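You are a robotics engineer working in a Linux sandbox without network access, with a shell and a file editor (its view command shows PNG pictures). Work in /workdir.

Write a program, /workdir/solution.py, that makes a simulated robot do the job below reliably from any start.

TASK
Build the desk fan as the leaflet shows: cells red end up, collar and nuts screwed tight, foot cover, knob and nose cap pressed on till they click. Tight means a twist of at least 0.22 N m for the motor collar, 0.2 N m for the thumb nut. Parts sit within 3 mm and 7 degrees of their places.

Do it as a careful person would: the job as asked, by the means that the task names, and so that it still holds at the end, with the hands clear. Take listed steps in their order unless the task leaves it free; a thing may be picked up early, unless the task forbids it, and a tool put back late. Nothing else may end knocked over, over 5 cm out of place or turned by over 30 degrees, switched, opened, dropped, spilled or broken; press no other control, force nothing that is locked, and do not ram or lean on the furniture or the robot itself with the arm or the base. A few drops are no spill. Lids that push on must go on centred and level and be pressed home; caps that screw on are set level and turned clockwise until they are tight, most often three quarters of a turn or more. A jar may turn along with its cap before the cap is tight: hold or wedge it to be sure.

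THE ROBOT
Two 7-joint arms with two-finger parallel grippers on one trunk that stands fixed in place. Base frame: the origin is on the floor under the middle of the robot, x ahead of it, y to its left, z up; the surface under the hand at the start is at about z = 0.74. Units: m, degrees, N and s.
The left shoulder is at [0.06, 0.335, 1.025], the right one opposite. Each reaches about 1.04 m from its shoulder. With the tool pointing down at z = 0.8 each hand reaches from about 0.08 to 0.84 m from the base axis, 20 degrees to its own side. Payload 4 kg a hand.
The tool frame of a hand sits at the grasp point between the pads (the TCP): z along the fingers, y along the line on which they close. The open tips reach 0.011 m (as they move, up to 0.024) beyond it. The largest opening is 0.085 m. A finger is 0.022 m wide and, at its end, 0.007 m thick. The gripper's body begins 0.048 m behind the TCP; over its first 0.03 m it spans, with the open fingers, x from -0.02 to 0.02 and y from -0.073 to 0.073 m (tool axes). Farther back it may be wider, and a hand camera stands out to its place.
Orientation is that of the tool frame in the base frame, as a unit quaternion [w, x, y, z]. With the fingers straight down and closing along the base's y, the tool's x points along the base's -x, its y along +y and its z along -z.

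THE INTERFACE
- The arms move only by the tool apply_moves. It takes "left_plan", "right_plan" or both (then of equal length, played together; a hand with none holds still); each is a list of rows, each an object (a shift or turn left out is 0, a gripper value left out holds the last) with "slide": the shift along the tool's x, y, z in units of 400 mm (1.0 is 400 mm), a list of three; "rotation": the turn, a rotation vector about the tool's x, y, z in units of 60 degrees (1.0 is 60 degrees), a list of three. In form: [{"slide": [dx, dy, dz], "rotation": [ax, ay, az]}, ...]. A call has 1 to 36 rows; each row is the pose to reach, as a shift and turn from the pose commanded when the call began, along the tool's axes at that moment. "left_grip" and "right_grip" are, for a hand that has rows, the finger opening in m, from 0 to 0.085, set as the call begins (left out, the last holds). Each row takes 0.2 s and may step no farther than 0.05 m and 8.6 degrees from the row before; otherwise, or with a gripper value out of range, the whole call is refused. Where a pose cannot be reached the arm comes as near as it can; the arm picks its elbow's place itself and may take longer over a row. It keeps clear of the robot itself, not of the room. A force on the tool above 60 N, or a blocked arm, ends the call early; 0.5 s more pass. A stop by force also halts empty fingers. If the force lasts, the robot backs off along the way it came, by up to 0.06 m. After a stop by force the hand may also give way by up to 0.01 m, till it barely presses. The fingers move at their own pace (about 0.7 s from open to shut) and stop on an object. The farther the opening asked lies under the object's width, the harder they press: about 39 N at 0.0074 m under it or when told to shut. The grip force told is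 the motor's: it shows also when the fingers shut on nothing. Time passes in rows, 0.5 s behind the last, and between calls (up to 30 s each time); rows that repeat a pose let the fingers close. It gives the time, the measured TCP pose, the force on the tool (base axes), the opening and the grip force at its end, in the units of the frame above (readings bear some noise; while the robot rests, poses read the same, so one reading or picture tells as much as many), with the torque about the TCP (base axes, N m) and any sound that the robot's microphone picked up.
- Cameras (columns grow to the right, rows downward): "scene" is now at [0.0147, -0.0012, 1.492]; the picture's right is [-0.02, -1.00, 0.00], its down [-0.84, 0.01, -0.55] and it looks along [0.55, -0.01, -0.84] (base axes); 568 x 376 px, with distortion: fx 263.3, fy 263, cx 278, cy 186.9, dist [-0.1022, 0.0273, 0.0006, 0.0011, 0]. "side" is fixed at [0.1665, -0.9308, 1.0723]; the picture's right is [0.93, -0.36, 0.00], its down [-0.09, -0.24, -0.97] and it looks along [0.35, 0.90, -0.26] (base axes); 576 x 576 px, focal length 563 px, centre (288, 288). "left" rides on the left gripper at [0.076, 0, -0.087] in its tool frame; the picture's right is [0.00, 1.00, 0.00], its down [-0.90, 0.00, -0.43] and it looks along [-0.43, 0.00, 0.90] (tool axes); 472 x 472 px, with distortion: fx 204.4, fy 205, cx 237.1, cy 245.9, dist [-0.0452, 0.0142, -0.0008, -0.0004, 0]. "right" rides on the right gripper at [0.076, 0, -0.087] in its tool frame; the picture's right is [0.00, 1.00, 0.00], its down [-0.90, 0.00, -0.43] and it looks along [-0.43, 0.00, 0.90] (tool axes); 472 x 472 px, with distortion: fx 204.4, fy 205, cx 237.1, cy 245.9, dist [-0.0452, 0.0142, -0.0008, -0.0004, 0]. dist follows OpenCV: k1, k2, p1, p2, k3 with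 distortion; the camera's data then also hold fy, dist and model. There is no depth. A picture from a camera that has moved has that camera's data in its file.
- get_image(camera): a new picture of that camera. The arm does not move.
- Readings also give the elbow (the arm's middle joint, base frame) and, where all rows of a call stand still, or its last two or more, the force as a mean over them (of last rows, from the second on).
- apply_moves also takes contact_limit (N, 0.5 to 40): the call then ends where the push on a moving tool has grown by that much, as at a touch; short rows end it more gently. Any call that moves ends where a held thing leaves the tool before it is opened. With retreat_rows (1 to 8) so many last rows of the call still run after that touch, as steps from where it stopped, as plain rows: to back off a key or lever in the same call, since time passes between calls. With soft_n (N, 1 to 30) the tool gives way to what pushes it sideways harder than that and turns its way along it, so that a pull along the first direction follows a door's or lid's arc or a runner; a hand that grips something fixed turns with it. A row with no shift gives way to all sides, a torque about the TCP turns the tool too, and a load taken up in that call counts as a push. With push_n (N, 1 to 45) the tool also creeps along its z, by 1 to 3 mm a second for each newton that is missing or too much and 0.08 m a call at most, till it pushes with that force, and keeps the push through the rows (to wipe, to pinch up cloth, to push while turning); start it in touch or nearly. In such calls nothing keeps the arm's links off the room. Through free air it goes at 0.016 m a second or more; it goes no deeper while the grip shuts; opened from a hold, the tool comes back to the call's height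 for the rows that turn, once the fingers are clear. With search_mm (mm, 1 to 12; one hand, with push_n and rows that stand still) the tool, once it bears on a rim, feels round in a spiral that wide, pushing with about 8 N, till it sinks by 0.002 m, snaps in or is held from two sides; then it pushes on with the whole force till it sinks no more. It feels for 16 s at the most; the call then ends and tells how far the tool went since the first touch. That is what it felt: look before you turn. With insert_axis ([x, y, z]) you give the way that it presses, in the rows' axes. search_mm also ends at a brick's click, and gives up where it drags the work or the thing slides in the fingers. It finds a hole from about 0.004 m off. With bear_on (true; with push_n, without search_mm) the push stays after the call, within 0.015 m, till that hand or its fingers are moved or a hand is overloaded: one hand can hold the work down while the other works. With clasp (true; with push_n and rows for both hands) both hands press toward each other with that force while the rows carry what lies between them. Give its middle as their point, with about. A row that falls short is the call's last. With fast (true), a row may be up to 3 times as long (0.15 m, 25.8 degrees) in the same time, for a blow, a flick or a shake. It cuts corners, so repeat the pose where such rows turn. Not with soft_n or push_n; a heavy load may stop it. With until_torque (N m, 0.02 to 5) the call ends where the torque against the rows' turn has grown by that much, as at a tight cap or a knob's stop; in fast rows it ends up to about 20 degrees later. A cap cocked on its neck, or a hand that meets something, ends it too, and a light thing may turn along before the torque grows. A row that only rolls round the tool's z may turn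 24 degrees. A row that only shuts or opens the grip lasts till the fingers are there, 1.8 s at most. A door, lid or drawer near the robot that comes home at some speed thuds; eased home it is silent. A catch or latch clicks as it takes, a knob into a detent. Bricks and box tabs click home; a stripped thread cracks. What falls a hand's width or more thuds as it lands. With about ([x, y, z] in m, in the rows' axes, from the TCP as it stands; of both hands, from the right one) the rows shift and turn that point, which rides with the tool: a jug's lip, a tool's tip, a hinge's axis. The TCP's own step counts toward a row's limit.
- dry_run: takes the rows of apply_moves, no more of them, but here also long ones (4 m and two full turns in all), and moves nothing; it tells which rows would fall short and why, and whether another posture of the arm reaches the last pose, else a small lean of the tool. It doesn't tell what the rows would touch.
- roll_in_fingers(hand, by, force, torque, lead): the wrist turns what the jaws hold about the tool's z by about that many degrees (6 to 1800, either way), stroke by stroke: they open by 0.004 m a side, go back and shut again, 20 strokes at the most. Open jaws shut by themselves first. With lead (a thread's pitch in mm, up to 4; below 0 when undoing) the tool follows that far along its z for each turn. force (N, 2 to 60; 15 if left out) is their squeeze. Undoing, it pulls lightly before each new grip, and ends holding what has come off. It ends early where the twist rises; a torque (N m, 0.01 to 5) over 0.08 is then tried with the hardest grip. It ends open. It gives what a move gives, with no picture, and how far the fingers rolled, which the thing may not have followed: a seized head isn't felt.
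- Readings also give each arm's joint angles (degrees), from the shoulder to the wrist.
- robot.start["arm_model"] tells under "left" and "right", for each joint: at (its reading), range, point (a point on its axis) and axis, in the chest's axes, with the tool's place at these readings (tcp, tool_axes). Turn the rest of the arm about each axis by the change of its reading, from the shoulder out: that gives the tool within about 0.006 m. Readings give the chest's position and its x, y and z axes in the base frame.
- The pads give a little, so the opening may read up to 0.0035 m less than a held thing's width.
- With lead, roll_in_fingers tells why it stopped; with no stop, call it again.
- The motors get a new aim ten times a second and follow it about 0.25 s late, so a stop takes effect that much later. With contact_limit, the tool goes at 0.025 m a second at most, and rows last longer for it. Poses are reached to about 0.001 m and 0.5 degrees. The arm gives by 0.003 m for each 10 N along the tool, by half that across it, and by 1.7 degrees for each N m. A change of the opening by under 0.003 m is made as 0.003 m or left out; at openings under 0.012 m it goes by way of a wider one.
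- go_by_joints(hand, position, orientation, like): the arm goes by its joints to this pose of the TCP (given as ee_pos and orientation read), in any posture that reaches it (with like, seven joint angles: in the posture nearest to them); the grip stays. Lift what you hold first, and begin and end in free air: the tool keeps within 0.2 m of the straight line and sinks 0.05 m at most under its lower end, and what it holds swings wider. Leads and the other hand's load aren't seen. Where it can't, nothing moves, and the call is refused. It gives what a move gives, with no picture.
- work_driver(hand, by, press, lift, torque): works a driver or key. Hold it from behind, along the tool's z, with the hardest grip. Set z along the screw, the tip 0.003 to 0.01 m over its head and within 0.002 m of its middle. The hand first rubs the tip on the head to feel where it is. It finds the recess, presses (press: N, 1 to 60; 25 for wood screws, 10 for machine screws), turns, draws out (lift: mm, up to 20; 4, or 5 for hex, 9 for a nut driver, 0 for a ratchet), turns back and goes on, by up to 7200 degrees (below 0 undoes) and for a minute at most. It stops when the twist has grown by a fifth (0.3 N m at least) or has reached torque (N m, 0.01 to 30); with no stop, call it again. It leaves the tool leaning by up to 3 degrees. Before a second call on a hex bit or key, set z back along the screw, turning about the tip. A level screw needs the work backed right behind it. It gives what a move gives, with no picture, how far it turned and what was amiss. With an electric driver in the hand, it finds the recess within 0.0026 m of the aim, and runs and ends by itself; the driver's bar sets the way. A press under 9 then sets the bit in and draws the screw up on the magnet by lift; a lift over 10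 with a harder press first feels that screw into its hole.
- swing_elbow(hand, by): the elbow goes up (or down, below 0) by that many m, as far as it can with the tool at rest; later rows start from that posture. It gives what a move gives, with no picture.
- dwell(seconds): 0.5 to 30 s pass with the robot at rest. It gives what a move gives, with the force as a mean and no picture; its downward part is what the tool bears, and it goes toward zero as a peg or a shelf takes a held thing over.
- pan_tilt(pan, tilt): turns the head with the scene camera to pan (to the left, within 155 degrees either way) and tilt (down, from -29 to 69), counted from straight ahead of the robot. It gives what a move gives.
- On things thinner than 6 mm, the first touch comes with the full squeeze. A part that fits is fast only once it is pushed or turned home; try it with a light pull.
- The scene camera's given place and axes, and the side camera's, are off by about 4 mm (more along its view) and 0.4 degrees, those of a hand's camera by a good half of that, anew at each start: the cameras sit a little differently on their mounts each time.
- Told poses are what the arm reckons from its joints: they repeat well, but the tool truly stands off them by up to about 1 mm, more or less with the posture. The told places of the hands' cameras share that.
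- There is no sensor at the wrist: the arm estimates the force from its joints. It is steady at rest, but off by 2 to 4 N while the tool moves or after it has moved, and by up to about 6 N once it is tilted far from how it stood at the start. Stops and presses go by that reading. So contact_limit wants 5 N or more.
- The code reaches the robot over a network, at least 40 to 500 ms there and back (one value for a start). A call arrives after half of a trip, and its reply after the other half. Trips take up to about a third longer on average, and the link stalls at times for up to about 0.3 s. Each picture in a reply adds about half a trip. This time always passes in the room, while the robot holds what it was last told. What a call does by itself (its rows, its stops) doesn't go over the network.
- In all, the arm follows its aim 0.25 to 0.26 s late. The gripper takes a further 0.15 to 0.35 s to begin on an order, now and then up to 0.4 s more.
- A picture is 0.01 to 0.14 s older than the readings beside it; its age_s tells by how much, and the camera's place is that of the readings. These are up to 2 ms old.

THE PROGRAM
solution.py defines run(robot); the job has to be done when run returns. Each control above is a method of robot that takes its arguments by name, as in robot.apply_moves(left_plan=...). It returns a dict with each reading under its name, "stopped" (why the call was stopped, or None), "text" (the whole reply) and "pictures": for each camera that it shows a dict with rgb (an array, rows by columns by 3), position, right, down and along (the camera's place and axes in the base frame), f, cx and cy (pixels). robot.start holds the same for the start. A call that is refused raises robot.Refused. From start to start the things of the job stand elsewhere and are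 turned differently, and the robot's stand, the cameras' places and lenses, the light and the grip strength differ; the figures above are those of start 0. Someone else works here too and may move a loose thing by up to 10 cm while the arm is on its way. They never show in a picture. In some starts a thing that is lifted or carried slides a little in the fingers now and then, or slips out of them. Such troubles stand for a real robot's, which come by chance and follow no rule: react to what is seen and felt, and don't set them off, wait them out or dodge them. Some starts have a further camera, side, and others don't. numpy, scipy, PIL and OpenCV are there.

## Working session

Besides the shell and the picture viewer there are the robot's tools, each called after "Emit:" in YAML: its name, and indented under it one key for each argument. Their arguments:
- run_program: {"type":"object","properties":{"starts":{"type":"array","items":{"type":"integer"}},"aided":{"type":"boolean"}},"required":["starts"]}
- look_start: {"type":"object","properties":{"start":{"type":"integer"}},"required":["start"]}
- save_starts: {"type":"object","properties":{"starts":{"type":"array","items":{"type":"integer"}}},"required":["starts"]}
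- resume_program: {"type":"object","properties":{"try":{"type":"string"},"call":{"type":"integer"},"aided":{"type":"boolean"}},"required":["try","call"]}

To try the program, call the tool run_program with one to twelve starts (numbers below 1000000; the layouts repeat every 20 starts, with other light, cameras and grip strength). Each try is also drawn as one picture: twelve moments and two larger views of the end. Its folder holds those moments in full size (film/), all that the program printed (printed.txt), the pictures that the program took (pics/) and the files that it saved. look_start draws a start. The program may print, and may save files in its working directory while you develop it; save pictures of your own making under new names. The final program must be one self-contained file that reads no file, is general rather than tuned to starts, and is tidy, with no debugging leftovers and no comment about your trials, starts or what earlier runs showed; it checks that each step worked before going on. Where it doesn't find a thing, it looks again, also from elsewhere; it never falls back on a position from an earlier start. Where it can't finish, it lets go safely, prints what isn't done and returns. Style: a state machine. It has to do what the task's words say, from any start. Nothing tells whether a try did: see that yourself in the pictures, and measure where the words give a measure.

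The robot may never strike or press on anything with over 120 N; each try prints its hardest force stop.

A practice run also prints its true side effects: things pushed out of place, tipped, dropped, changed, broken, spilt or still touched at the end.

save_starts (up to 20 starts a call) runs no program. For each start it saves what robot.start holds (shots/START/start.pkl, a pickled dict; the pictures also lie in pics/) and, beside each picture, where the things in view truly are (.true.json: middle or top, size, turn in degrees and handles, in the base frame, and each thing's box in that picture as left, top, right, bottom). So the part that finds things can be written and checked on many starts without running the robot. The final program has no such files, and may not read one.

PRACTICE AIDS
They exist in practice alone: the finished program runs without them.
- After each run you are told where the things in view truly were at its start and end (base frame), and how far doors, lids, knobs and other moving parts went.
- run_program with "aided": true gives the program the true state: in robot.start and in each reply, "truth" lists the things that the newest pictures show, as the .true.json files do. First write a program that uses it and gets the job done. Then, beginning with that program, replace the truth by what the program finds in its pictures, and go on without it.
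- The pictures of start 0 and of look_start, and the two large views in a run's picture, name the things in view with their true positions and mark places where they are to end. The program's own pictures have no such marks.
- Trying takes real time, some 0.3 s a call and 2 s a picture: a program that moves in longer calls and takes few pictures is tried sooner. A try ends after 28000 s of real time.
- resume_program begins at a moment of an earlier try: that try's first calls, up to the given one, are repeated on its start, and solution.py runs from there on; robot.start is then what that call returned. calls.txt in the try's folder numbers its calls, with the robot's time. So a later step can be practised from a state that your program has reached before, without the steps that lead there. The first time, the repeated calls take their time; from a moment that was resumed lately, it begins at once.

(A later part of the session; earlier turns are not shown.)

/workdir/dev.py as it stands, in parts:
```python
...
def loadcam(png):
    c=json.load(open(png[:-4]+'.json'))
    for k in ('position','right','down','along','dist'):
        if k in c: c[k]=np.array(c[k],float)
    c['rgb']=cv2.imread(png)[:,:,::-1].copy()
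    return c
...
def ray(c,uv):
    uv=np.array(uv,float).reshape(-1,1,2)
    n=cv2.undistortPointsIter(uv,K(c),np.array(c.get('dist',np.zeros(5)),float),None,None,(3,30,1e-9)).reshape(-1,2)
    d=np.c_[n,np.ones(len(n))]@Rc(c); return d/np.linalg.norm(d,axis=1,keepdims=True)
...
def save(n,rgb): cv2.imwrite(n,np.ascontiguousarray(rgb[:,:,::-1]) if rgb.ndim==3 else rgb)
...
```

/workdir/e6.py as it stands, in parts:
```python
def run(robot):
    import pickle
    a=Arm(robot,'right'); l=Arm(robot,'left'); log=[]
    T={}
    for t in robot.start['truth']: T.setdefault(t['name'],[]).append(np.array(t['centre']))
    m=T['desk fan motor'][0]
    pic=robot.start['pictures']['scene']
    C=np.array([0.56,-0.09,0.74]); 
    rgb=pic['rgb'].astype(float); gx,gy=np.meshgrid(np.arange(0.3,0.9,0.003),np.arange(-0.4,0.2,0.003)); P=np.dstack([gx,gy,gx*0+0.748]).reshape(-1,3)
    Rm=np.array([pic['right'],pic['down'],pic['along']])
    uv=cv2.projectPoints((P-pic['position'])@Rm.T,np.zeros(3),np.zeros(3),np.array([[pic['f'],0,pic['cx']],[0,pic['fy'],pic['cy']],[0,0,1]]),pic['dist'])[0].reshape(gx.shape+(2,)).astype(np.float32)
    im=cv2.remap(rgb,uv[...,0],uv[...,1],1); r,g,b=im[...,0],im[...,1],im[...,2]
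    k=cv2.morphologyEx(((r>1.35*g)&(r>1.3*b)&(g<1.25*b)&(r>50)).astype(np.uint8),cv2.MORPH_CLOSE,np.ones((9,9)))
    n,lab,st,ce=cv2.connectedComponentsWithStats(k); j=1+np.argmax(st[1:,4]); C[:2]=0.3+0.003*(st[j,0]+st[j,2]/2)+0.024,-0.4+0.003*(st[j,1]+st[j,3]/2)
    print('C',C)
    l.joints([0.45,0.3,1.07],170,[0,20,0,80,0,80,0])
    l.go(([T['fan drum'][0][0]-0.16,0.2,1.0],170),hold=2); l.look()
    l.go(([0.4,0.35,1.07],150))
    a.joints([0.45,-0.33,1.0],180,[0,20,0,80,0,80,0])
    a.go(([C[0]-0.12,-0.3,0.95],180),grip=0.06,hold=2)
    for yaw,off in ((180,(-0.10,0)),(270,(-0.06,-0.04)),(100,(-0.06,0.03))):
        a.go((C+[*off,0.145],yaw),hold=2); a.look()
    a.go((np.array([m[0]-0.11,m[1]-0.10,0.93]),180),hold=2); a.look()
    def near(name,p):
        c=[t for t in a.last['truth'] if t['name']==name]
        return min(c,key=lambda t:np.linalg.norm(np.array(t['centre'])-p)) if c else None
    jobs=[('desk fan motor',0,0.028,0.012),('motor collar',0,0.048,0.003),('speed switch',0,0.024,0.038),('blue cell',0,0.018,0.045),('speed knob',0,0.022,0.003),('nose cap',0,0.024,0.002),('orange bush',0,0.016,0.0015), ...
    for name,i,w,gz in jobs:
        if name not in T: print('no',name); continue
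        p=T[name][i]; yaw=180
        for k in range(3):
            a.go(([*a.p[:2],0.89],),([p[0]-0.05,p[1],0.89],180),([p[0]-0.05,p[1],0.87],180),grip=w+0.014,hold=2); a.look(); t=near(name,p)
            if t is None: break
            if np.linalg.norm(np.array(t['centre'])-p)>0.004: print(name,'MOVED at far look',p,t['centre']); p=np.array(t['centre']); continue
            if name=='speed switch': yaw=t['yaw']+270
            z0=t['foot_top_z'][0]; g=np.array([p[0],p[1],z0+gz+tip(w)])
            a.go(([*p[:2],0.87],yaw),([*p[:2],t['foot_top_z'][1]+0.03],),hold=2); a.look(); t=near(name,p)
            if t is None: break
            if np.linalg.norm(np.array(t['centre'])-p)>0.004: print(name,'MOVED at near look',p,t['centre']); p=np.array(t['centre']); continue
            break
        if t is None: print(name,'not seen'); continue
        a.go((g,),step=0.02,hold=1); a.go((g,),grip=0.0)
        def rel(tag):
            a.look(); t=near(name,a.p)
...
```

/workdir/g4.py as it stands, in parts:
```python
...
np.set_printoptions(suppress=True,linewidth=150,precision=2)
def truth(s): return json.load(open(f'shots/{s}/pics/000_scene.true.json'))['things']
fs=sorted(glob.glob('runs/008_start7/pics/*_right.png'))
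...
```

View /workdir/v/a.png

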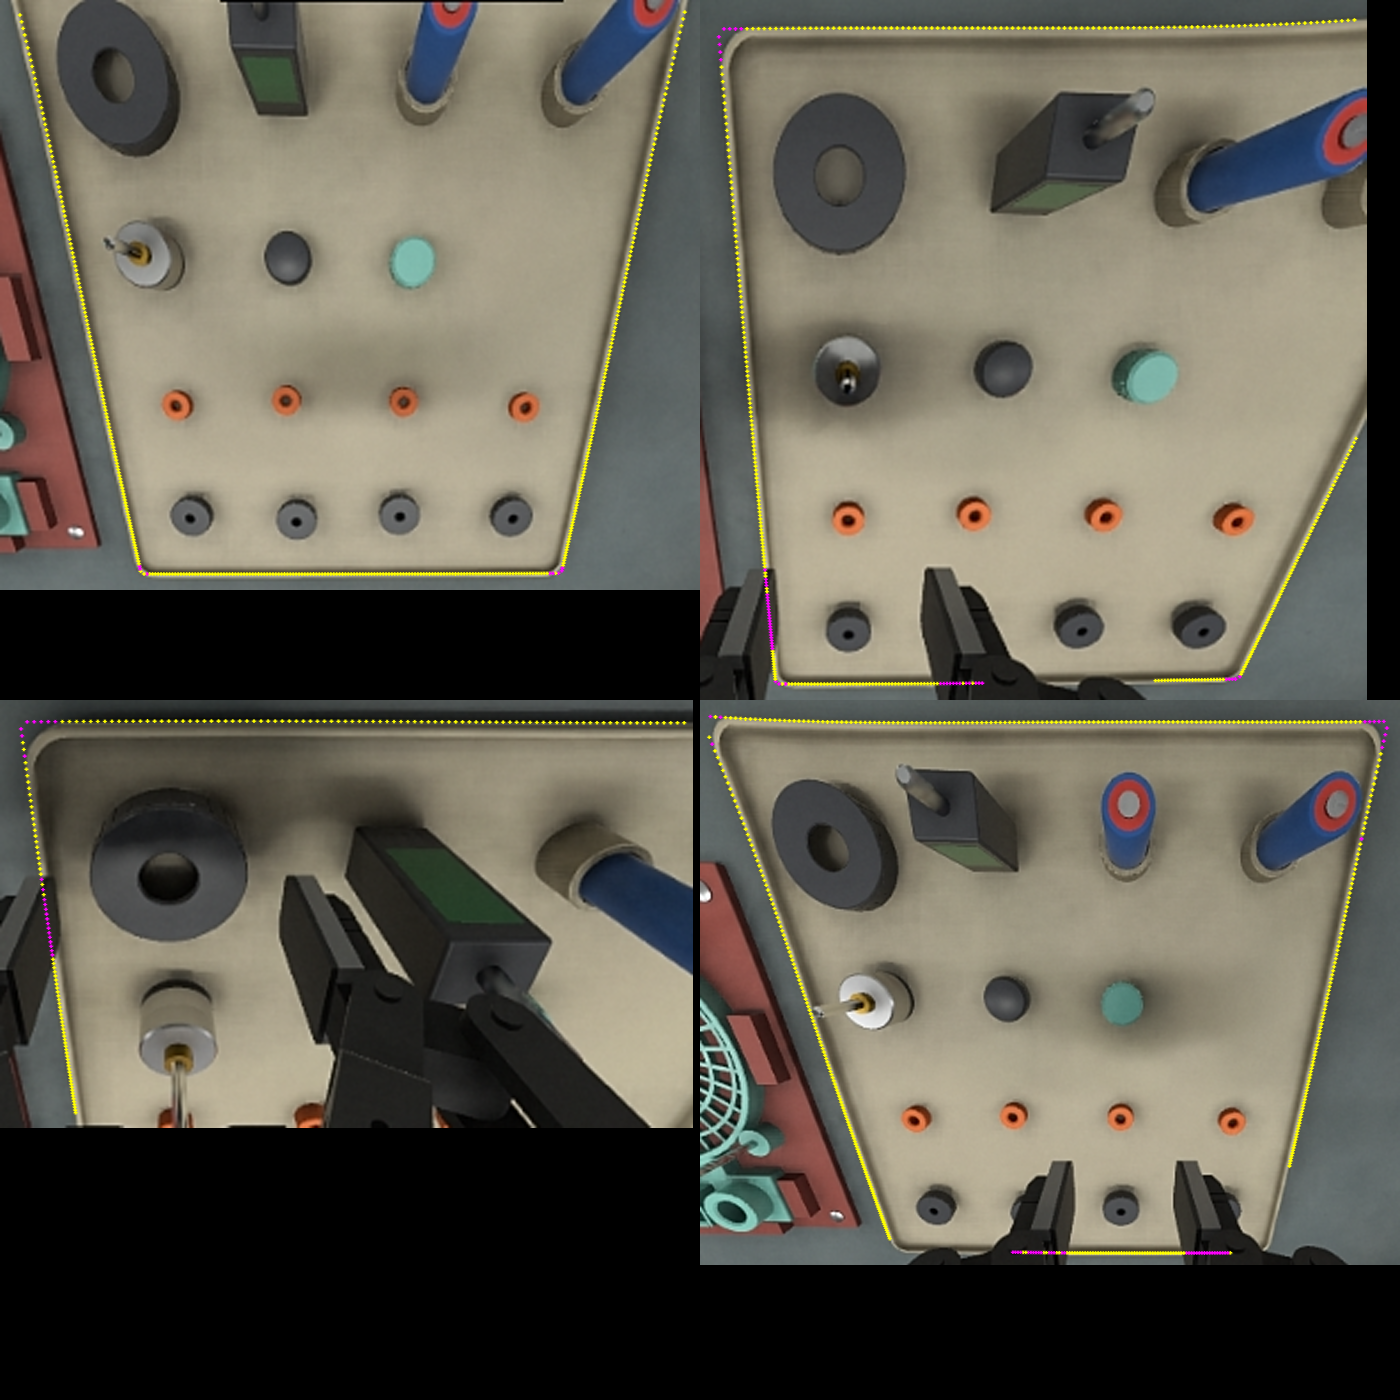

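```bash
cd /workdir; mkdir -p src; cat > src/a_geometry.py <<'E'
"""Builds the desk fan of the leaflet with a two-armed robot.

The program keeps a model of the bench made of boxes and tubes, fits it to the hand cameras' pictures,
and takes each part through the states LOOK, PLAN, PICK, CARRY, FIT and CHECK. A part that was moved,
slipped or fell goes to SEARCH, and is set upright by PUT_DOWN if it needs that.
Poses are 4 x 4 matrices in the robot's base frame. Shapes are written in mm, all else is in m and degrees.
"""
import itertools
from dataclasses import dataclass, field

import cv2
import numpy as np
from scipy.ndimage import gaussian_filter1d
from scipy.spatial.transform import Rotation

MM = 0.001
X, Y, Z = np.eye(3)


# ---------------------------------------------------------------- poses

def turn(axis, degrees=1.0):
    return cv2.Rodrigues(np.radians(degrees) * np.asarray(axis, float))[0]


def turn_of(matrix):
    """The rotation vector of a rotation matrix, in degrees."""
    return Rotation.from_matrix(matrix).as_rotvec(degrees=True)


def frame(origin=(0, 0, 0), axes=np.eye(3)):
    pose = np.eye(4)
    pose[:3, :3], pose[:3, 3] = axes, origin
    return pose


def inverse(pose):
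    return frame(-pose[:3, :3].T @ pose[:3, 3], pose[:3, :3].T)


def apply(pose, points):
    return np.asarray(points) @ pose[:3, :3].T + pose[:3, 3]


def shifted(pose, shift):
    return frame(pose[:3, 3] + shift, pose[:3, :3])


def turned(pose, rotation, about):
    return frame(about + rotation @ (pose[:3, 3] - about), rotation @ pose[:3, :3])


def norm(vector):
    return np.linalg.norm(vector, axis=-1)


def unit(vector):
    return vector / np.maximum(norm(vector), 1e-12)[..., None]


def angle(a, b):
    return np.degrees(np.arccos(np.clip(np.sum(unit(a) * unit(b), axis=-1), -1, 1)))


def swing(a, b):
    """The shortest rotation that takes direction a to direction b."""
    axis = np.cross(a, b)
    return turn(unit(axis) if norm(axis) > 1e-9 else X, angle(a, b))


def heading(degrees):
    return turn(Z, degrees)[:, 0]


def bearing(vector):
    return np.degrees(np.arctan2(vector[1], vector[0]))


def wrap(degrees):
    return (degrees + 180) % 360 - 180


def spaced(low, high, gap):
    return np.linspace(low, high, max(2, int(np.ceil((high - low) / gap)) + 1))


# ---------------------------------------------------------------- solids

SKIN = 0.25 * MM    # solids are this much smaller to a ray, so that they do not hide their own edges
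CLOUD_GAP = 4 * MM


def segment(a, b):
    """Points along an edge, each followed by the edge's direction."""
    along = spaced(0, 1, min(0.25, 2 * MM / norm(b - a)))[1:-1, None]
    return np.hstack([a + along * (b - a), np.tile(unit(b - a), (len(along), 1))])


class Box:
    """edges names what shows in a picture: t the top, s the sides, b the bottom."""

    def __init__(self, x, y, z, colour=None, edges=''):
        self.low, self.high = np.sort(np.array([x, y, z], float) * MM).T
        self.colour, self.edges = colour, edges
        self.corners = np.array(list(itertools.product(*zip(self.low, self.high))))

    def hit(self, eye, rays):
        a, b = (self.low + SKIN - eye) / rays, (self.high - SKIN - eye) / rays
        near, far = np.minimum(a, b).max(axis=1), np.maximum(a, b).min(axis=1)
        return np.where((near < far) & (near > 0), near, np.inf)

    def outline(self, eye):
        pairs = {'b': ((0, 2), (2, 6), (6, 4), (4, 0)), 't': ((1, 3), (3, 7), (7, 5), (5, 1)),
                 's': ((0, 1), (2, 3), (4, 5), (6, 7))}
        return [segment(self.corners[i], self.corners[j]) for edge in self.edges for i, j in pairs[edge]]

    def cloud(self):
        grid = np.stack(np.meshgrid(*map(spaced, self.low, self.high, [CLOUD_GAP] * 3)), -1).reshape(-1, 3)
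        return grid[(np.isclose(grid, self.low) | np.isclose(grid, self.high)).any(axis=1)]


class Tube:
    """An upright cylinder. edges as for Box, and i the bore's top edge, u its bottom edge."""

    def __init__(self, z, radius, bore=0, colour=None, edges='', at=(0, 0)):
        self.at, self.z = np.array(at) * MM, np.array(z) * MM
        self.radius, self.bore = radius * MM, bore * MM
        self.colour, self.edges = colour, edges
        self.corners = np.vstack([self.circle(self.radius, height, np.inf)[:, :3] for height in self.z])

    def circle(self, radius, height, gap):
        a = np.linspace(0, 2 * np.pi, max(16, int(2 * np.pi * radius / gap)), endpoint=False)
        c, s = np.cos(a), np.sin(a)
        return np.column_stack([self.at[0] + radius * c, self.at[1] + radius * s, height + 0 * a, -s, c, 0 * a])

    def hit(self, eye, rays):
        offset = eye[:2] - self.at
        a, b = rays[:, 0] ** 2 + rays[:, 1] ** 2, rays[:, :2] @ offset

        def span(radius):
            root = np.sqrt(np.maximum(b * b - a * (offset @ offset - radius ** 2), 0))
            return (-b - root) / a, (-b + root) / a

        low, high = (self.z[0] + SKIN - eye[2]) / rays[:, 2], (self.z[1] - SKIN - eye[2]) / rays[:, 2]
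        near, far = span(self.radius - SKIN)
        near, far = np.maximum(near, np.minimum(low, high)), np.minimum(far, np.maximum(low, high))
        if self.bore:
            first, last = span(self.bore + SKIN)
            near = np.where((first <= near) & (near < last), last, near)
        return np.where((near < far) & (near > 0), near, np.inf)

    def outline(self, eye):
        circles = {'t': (self.radius, self.z[1]), 'b': (self.radius, self.z[0]),
                   'i': (self.bore, self.z[1]), 'u': (self.bore, self.z[0])}
        lines = [self.circle(*circles[edge], 2 * MM) for edge in self.edges if edge != 's']
        offset = eye[:2] - self.at
        if 's' in self.edges and norm(offset) > self.radius:
            half = np.degrees(np.arccos(self.radius / norm(offset)))
            for side in (-half, half):
                point = self.at + self.radius * heading(bearing(offset) + side)[:2]
                lines.append(segment(np.append(point, self.z[0]), np.append(point, self.z[1])))
        return lines

    def cloud(self):
        walls = [(r, z) for z in spaced(*self.z, CLOUD_GAP) for r in {self.radius, self.bore or self.radius}]
        faces = [(r, z) for z in self.z for r in spaced(self.bore, self.radius, CLOUD_GAP)[:-1]]
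        return np.vstack([self.circle(r, z, CLOUD_GAP)[:, :3] for r, z in walls + faces])


class Shape:
    """Solids in one frame. The open ones (grids, blades) are in a hand's way but hide nothing."""

    def __init__(self, *solids, open_solids=()):
        self.solids, self.open_solids = solids, open_solids
        self.corners = np.vstack([solid.corners for solid in (*solids, *open_solids)])
        self.middle = (self.corners.min(axis=0) + self.corners.max(axis=0)) / 2
        self.radius = norm(self.corners - self.middle).max()
        self._cloud = None

    @property
    def cloud(self):
        if self._cloud is None:
            self._cloud = np.vstack([solid.cloud() for solid in (*self.solids, *self.open_solids)])
        return self._cloud

    def hits(self, pose, eye, rays, solids=None):
        """For each solid and each ray from the eye, how far away the ray meets it."""
        eye, rays = apply(inverse(pose), eye), rays @ pose[:3, :3] + 1e-12
        return np.array([solid.hit(eye, rays) for solid in solids or self.solids])


@dataclass(eq=False)
class Body:
    shape: Shape
    pose: np.ndarray = None

    @property
    def middle(self):
        return apply(self.pose, self.shape.middle)


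def first_hit(bodies, eye, rays):
    """How far each ray goes before it meets one of the bodies."""
    distance = np.full(len(rays), np.inf)
    for body in bodies:
        offset = body.middle - eye
        near = offset @ offset - np.maximum(rays @ offset, 0) ** 2 < body.shape.radius ** 2
        if near.any():
            distance[near] = np.minimum(distance[near], body.shape.hits(body.pose, eye, rays[near]).min(axis=0))
    return distance
E
cat > cs.py <<'E'
import glob,json
exec(open('src/a_geometry.py').read())
import dev
np.set_printoptions(suppress=True,linewidth=170,precision=2)
SH={'desk fan motor':(Shape(Tube((0,22),13),Tube((22,26),4.3),Tube((26,56),2.4)),['steel','brass',None]),
'blue cell':(Shape(Tube((20,63),8),Tube((63,65),8,5.5),Tube((63,66),4)),['blue','celltop',None]),
'speed switch':(Shape(Box((-11,11),(-9,9),(2,55))),['switch']),
'white fan rotor':(Shape(Tube((10,21),12,4)),['white']),
'fan drum':(Shape(Tube((3,55),74,71)),['teal']),
'front guard':(Shape(Tube((4,14),16)),['hub']),
'orange bush':(Shape(Tube((1,7),6.5,4)),['orange']),
'motor collar':(Shape(Tube((2,14),22,10)),['dark']),
'speed knob':(Shape(Tube((2,13),9)),['knob']),
'nose cap':(Shape(Tube((2,9),9.5)),['dark']),
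'thumb nut':(Shape(Tube((2,12),10.5,4)),['dark'])}
for s in (1,2,5,7,8,9,4,12):
    T=json.load(open(f'shots/{s}/pics/000_scene.true.json'))['things']
    d=glob.glob(f'runs/00[78]_start{s}')[-1] if s in (4,12) else f'runs/008_start{s}'
    for cam in ('right','left'):
        fs=sorted(glob.glob(f'{d}/pics/*_{cam}.png'))[:7]; S={}; ex=[]
        for f in fs:
            c=dev.loadcam(f); g=np.mgrid[5:270:1,5:467:1].reshape(2,-1)[::-1].T; rays=dev.ray(c,g); im=cv2.GaussianBlur(c['rgb'].astype(np.float32),(0,0),0.7); px=im[g[:,1],g[:,0]]
            for t in T:
                if t['name'] not in SH: continue
                sh,cols=SH[t['name']]; h=sh.hits(frame([*t['centre'][:2],t['foot_top_z'][0]],turn(Z,t['yaw'])),c['position'],rays); k=h.argmin(0); ok=h.min(0)<0.36
                for j,n in enumerate(cols):
                    if n: S.setdefault(n,[]).append(px[ok&(k==j)])
            P=c['position']+rays*((0.744-c['position'][2])/rays[:,2])[:,None]
            m=np.array([t['centre'] for t in T if t['name']=='orange bush']); r=np.array([t['centre'] for t in T if 'rotor' in t['name']])[0]
            k=norm(P[:,:2]-m.mean(0)[:2])<0.10; S.setdefault('tray',[]).append(px[k]); ex.append(np.median(px[k],0)[1] if k.sum()>500 else 0)
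            q=norm(P[:,:2]-r[:2]); S.setdefault('table',[]).append(px[(q>0.068)&(q<0.08)])
        o=f'{s} {cam[0]} '
        for n in ('table','tray','dark','switch','teal','knob','hub','orange','blue','celltop','brass','steel','white'):
            p=np.vstack(S[n]) if n in S else []
            if len(p)<15: continue
            L=np.log(p+4); a=L[:,0]-L[:,1]; b=L[:,2]-L[:,1]; v=p.mean(1); f=lambda x,k=100:'/'.join(f'{y:.0f}' for y in np.percentile(x*k,(15,50,85)))
            o+=f'| {n} {f(a)} {f(b)} {f(v,1)} '
        if s in (1,7,9) : print(o,np.round(ex))
        else: print(o[:o.find('| switch')] if cam=='right' else o[:45])
E
python cs.py
```

```text
1 r | table -1/0/1 -5/-5/-4 116/129/142 | tray 12/13/13 -19/-18/-17 156/185/199 | dark 6/7/11 -12/-3/-1 79/92/103 | switch 2/8/12 -24/-12/-2 60/82/108 | teal -38/-34/-29 -15/-13/-11 67/88/110 | knob -29/-27/-18 -17/-11/-11 130/189/208 | orange 32/59/74 -60/-45/-26 95/145/170 | blue -42/-33/7 -1/40/44 81/97/137 | celltop -43/-10/54 -13/29/44 102/112/133 | brass 7/13/28 -81/-18/-7 79/144/198 | steel 6/10/14 -22/-12/-6 103/160/233 | white 0/3/9 -2/-2/2 154/233/252  [177. 185.   0.   0. 190. 191. 201.]
1 l | table -5/-4/-3 -0/0/1 119/131/139 | tray 8/9/9 -15/-15/-14 177/205/221 | teal -45/-35/-29 -8/-6/-5 107/147/193 | hub -32/-31/-29 -6/-6/-5 176/184/187 | white -0/0/1 0/0/1 228/244/246  [209.   0.]
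2 r | table -9/-8/-6 -2/-1/-1 98/106/113 | tray 4/5/5 -17/-16/-14 125/151/162 | dark -3/-1/0 -2/2/3 53/63/74 
2 l | table -7/-6/-6 -1/-0/0 90/99/106 | tray
5 r | table -6/-5/-4 4/5/6 107/120/129 | tray 6/7/8 -11/-10/-9 127/151/161 | dark 0/1/5 -2/7/9 61/72/84 
5 l | table -6/-4/-4 6/7/8 99/113/128 | tray 
7 r | table -9/-8/-7 -1/-0/0 92/105/113 | tray 4/5/5 -16/-15/-14 133/154/170 | dark -3/-2/-1 0/2/3 59/68/76 | switch -3/-1/3 -14/-4/3 43/58/72 | teal -47/-43/-39 -10/-8/-7 59/76/120 | knob -38/-37/-35 -12/-7/-7 101/160/172 | orange 58/62/79 -72/-50/-44 58/109/131 | blue -53/-46/-36 41/45/48 57/66/75 | celltop 25/82/99 -11/6/36 93/99/103 | brass 15/21/25 -94/-76/-54 44/65/119 | steel -0/1/6 -18/-4/-1 69/104/203 | white -1/-0/0 3/3/7 120/223/227  [183. 150.   0.   0. 158. 165. 167.]
7 l | table -5/-4/-3 -3/-2/-2 97/123/140 | tray 8/9/10 -19/-18/-17 132/162/176 | teal -42/-39/-31 -9/-8/-8 100/117/207 | hub -28/-26/-25 -7/-7/-6 219/227/230  [166.   0.]
8 r | table -7/-6/-5 -1/-0/0 93/111/116 | tray 6/7/7 -15/-14/-13 134/159/173 | dark 0/1/3 -0/2/4 62/71/77 
8 l | table -1/-0/1 -2/-2/-2 105/133/144 | tr
9 r | table -3/-2/-1 -1/-0/0 91/103/112 | tray 10/10/11 -17/-16/-15 137/160/175 | dark 4/5/10 -10/0/3 58/77/86 | switch 2/6/10 -19/-9/2 53/61/86 | teal -39/-37/-33 -11/-10/-8 55/75/93 | knob -33/-30/-3 -16/-10/-8 87/145/169 | orange 19/60/73 -56/-42/-18 80/119/142 | blue -47/-36/-10 25/44/48 56/69/80 | celltop -52/-45/-26 41/48/51 73/75/80 | brass 5/11/26 -72/-15/-4 60/138/220 | steel 5/10/12 -19/-11/-3 80/121/191 | white 5/5/6 1/1/5 137/227/235  [150. 161.   0.   0. 167. 161. 174.]
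9 l | table -7/-7/-6 1/2/3 116/127/136 | tray 5/6/7 -15/-14/-13 141/163/171 | teal -44/-38/-31 -5/-4/-3 119/145/206 | hub -36/-35/-32 -5/-4/-4 187/193/201  [167.   0.]
4 r | table -6/-5/-4 4/5/6 112/124/130 | tray 6/7/8 -10/-9/-8 134/153/165 | dark -1/1/4 4/9/11 59/75/82 
4 l | table -10/-9/-3 3/8/9 120/137/149 | tra
12 r | table -6/-5/-4 -1/-1/0 100/121/133 | tray 6/7/8 -15/-14/-13 142/165/180 | dark 0/1/3 -0/2/4 69/74/85 
12 l | table -4/-3/-2 -1/-0/-0 107/129/142 | 
```

```bash
cd /workdir; cat g1.py | head -30; python - <<'E'
from dev import *
import glob
a=loadcam(sorted(glob.glob('runs/008_start7/pics/*_right.png'))[2])['rgb'][40:330,90:420]
b=loadcam(sorted(glob.glob('runs/008_start7/pics/*_right.png'))[3])['rgb'][20:310,90:420]
save('v/a.png',np.hstack([cv2.resize(i.copy(),None,fx=2.6,fy=2.6,interpolation=cv2.INTER_CUBIC) for i in (a,b)]))
E
```

```text
from geo import *
import glob
np.set_printoptions(suppress=True,linewidth=150)
cams=[loadcam(f'runs/003_start0/pics/{k:03d}_left.png') for k in (5,7,9,16,23,25,28,30,32,35,37)]+[loadcam(f'runs/002_start0/pics/{k:03d}_left.png') for k in (25,30,35,37)]
p0=dict(x=0.56,y=-0.09,z=0.74,a=0,jx=0,jy=0,ja=0,px0=-0.14,px1=0.092,py=0.095,pz=0.005,fx0=-0.125,fx1=-0.085,fy=0.058,fz=0.017,sx=-0.105,sy=0.0365,sz=0.030,sr=0.017,sri=0.0105,
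 cz=0.025,cr=0.019,cri=0.015,b=0.06,br=0.009,bz=0.017,rr=0.075,rri=0.071,rz=0.017,kx=0.0135,ky=0.0155,kz=0.029,nw=0.025,nz=0.015,bl=0.016,ax=0.012,st=0.0024,stz=0.097)
def model(p):
    g=type('P',(),p)
    s=[('box',g.px0,g.px1,-g.py+g.jy,g.py+g.jy,0,g.pz),('box',g.fx0,g.fx1,-g.fy,g.fy,g.pz,g.fz,'t'),
       ('cyl',0,0,g.pz,g.rz,g.rr,g.rri,'t'),('cyl',0,0,0.009,g.cz,g.cr,g.cri,'t'),('box',g.sx-g.kx,g.sx+g.kx,-g.ky,g.ky,g.fz,g.kz,'t'),('box',-0.085,-0.073,-g.nw,g.nw,g.pz,g.nz,''),
       ('box',-0.138,-0.126,-0.045,0.045,g.pz,g.bl,''),('box',-0.12,-0.09,0.059,0.071,g.pz,g.bl,''),('box',-0.12,-0.09,-0.071,-0.059,g.pz,g.bl,'')]
    for k in (-1,1):
        s.append(('cyl',g.sx,k*g.sy,g.fz,g.sz,g.sr,g.sri,'t'))
        for j in (-1,1): s+= [('cyl',j*g.b,k*g.b,g.pz,g.bz,g.br,0,'t'),('cyl',j*g.b,k*g.b,g.bz,g.stz,0.0025,0,'')]
    return Rz(g.a),np.array([g.x,g.y,g.z]),s
p,e=solve(cams,model,p0,{'*':0.003,'a':0.02},draw=(0,2,8,9),viewsig=[0.0003]*3+[0.0007]*3)
```

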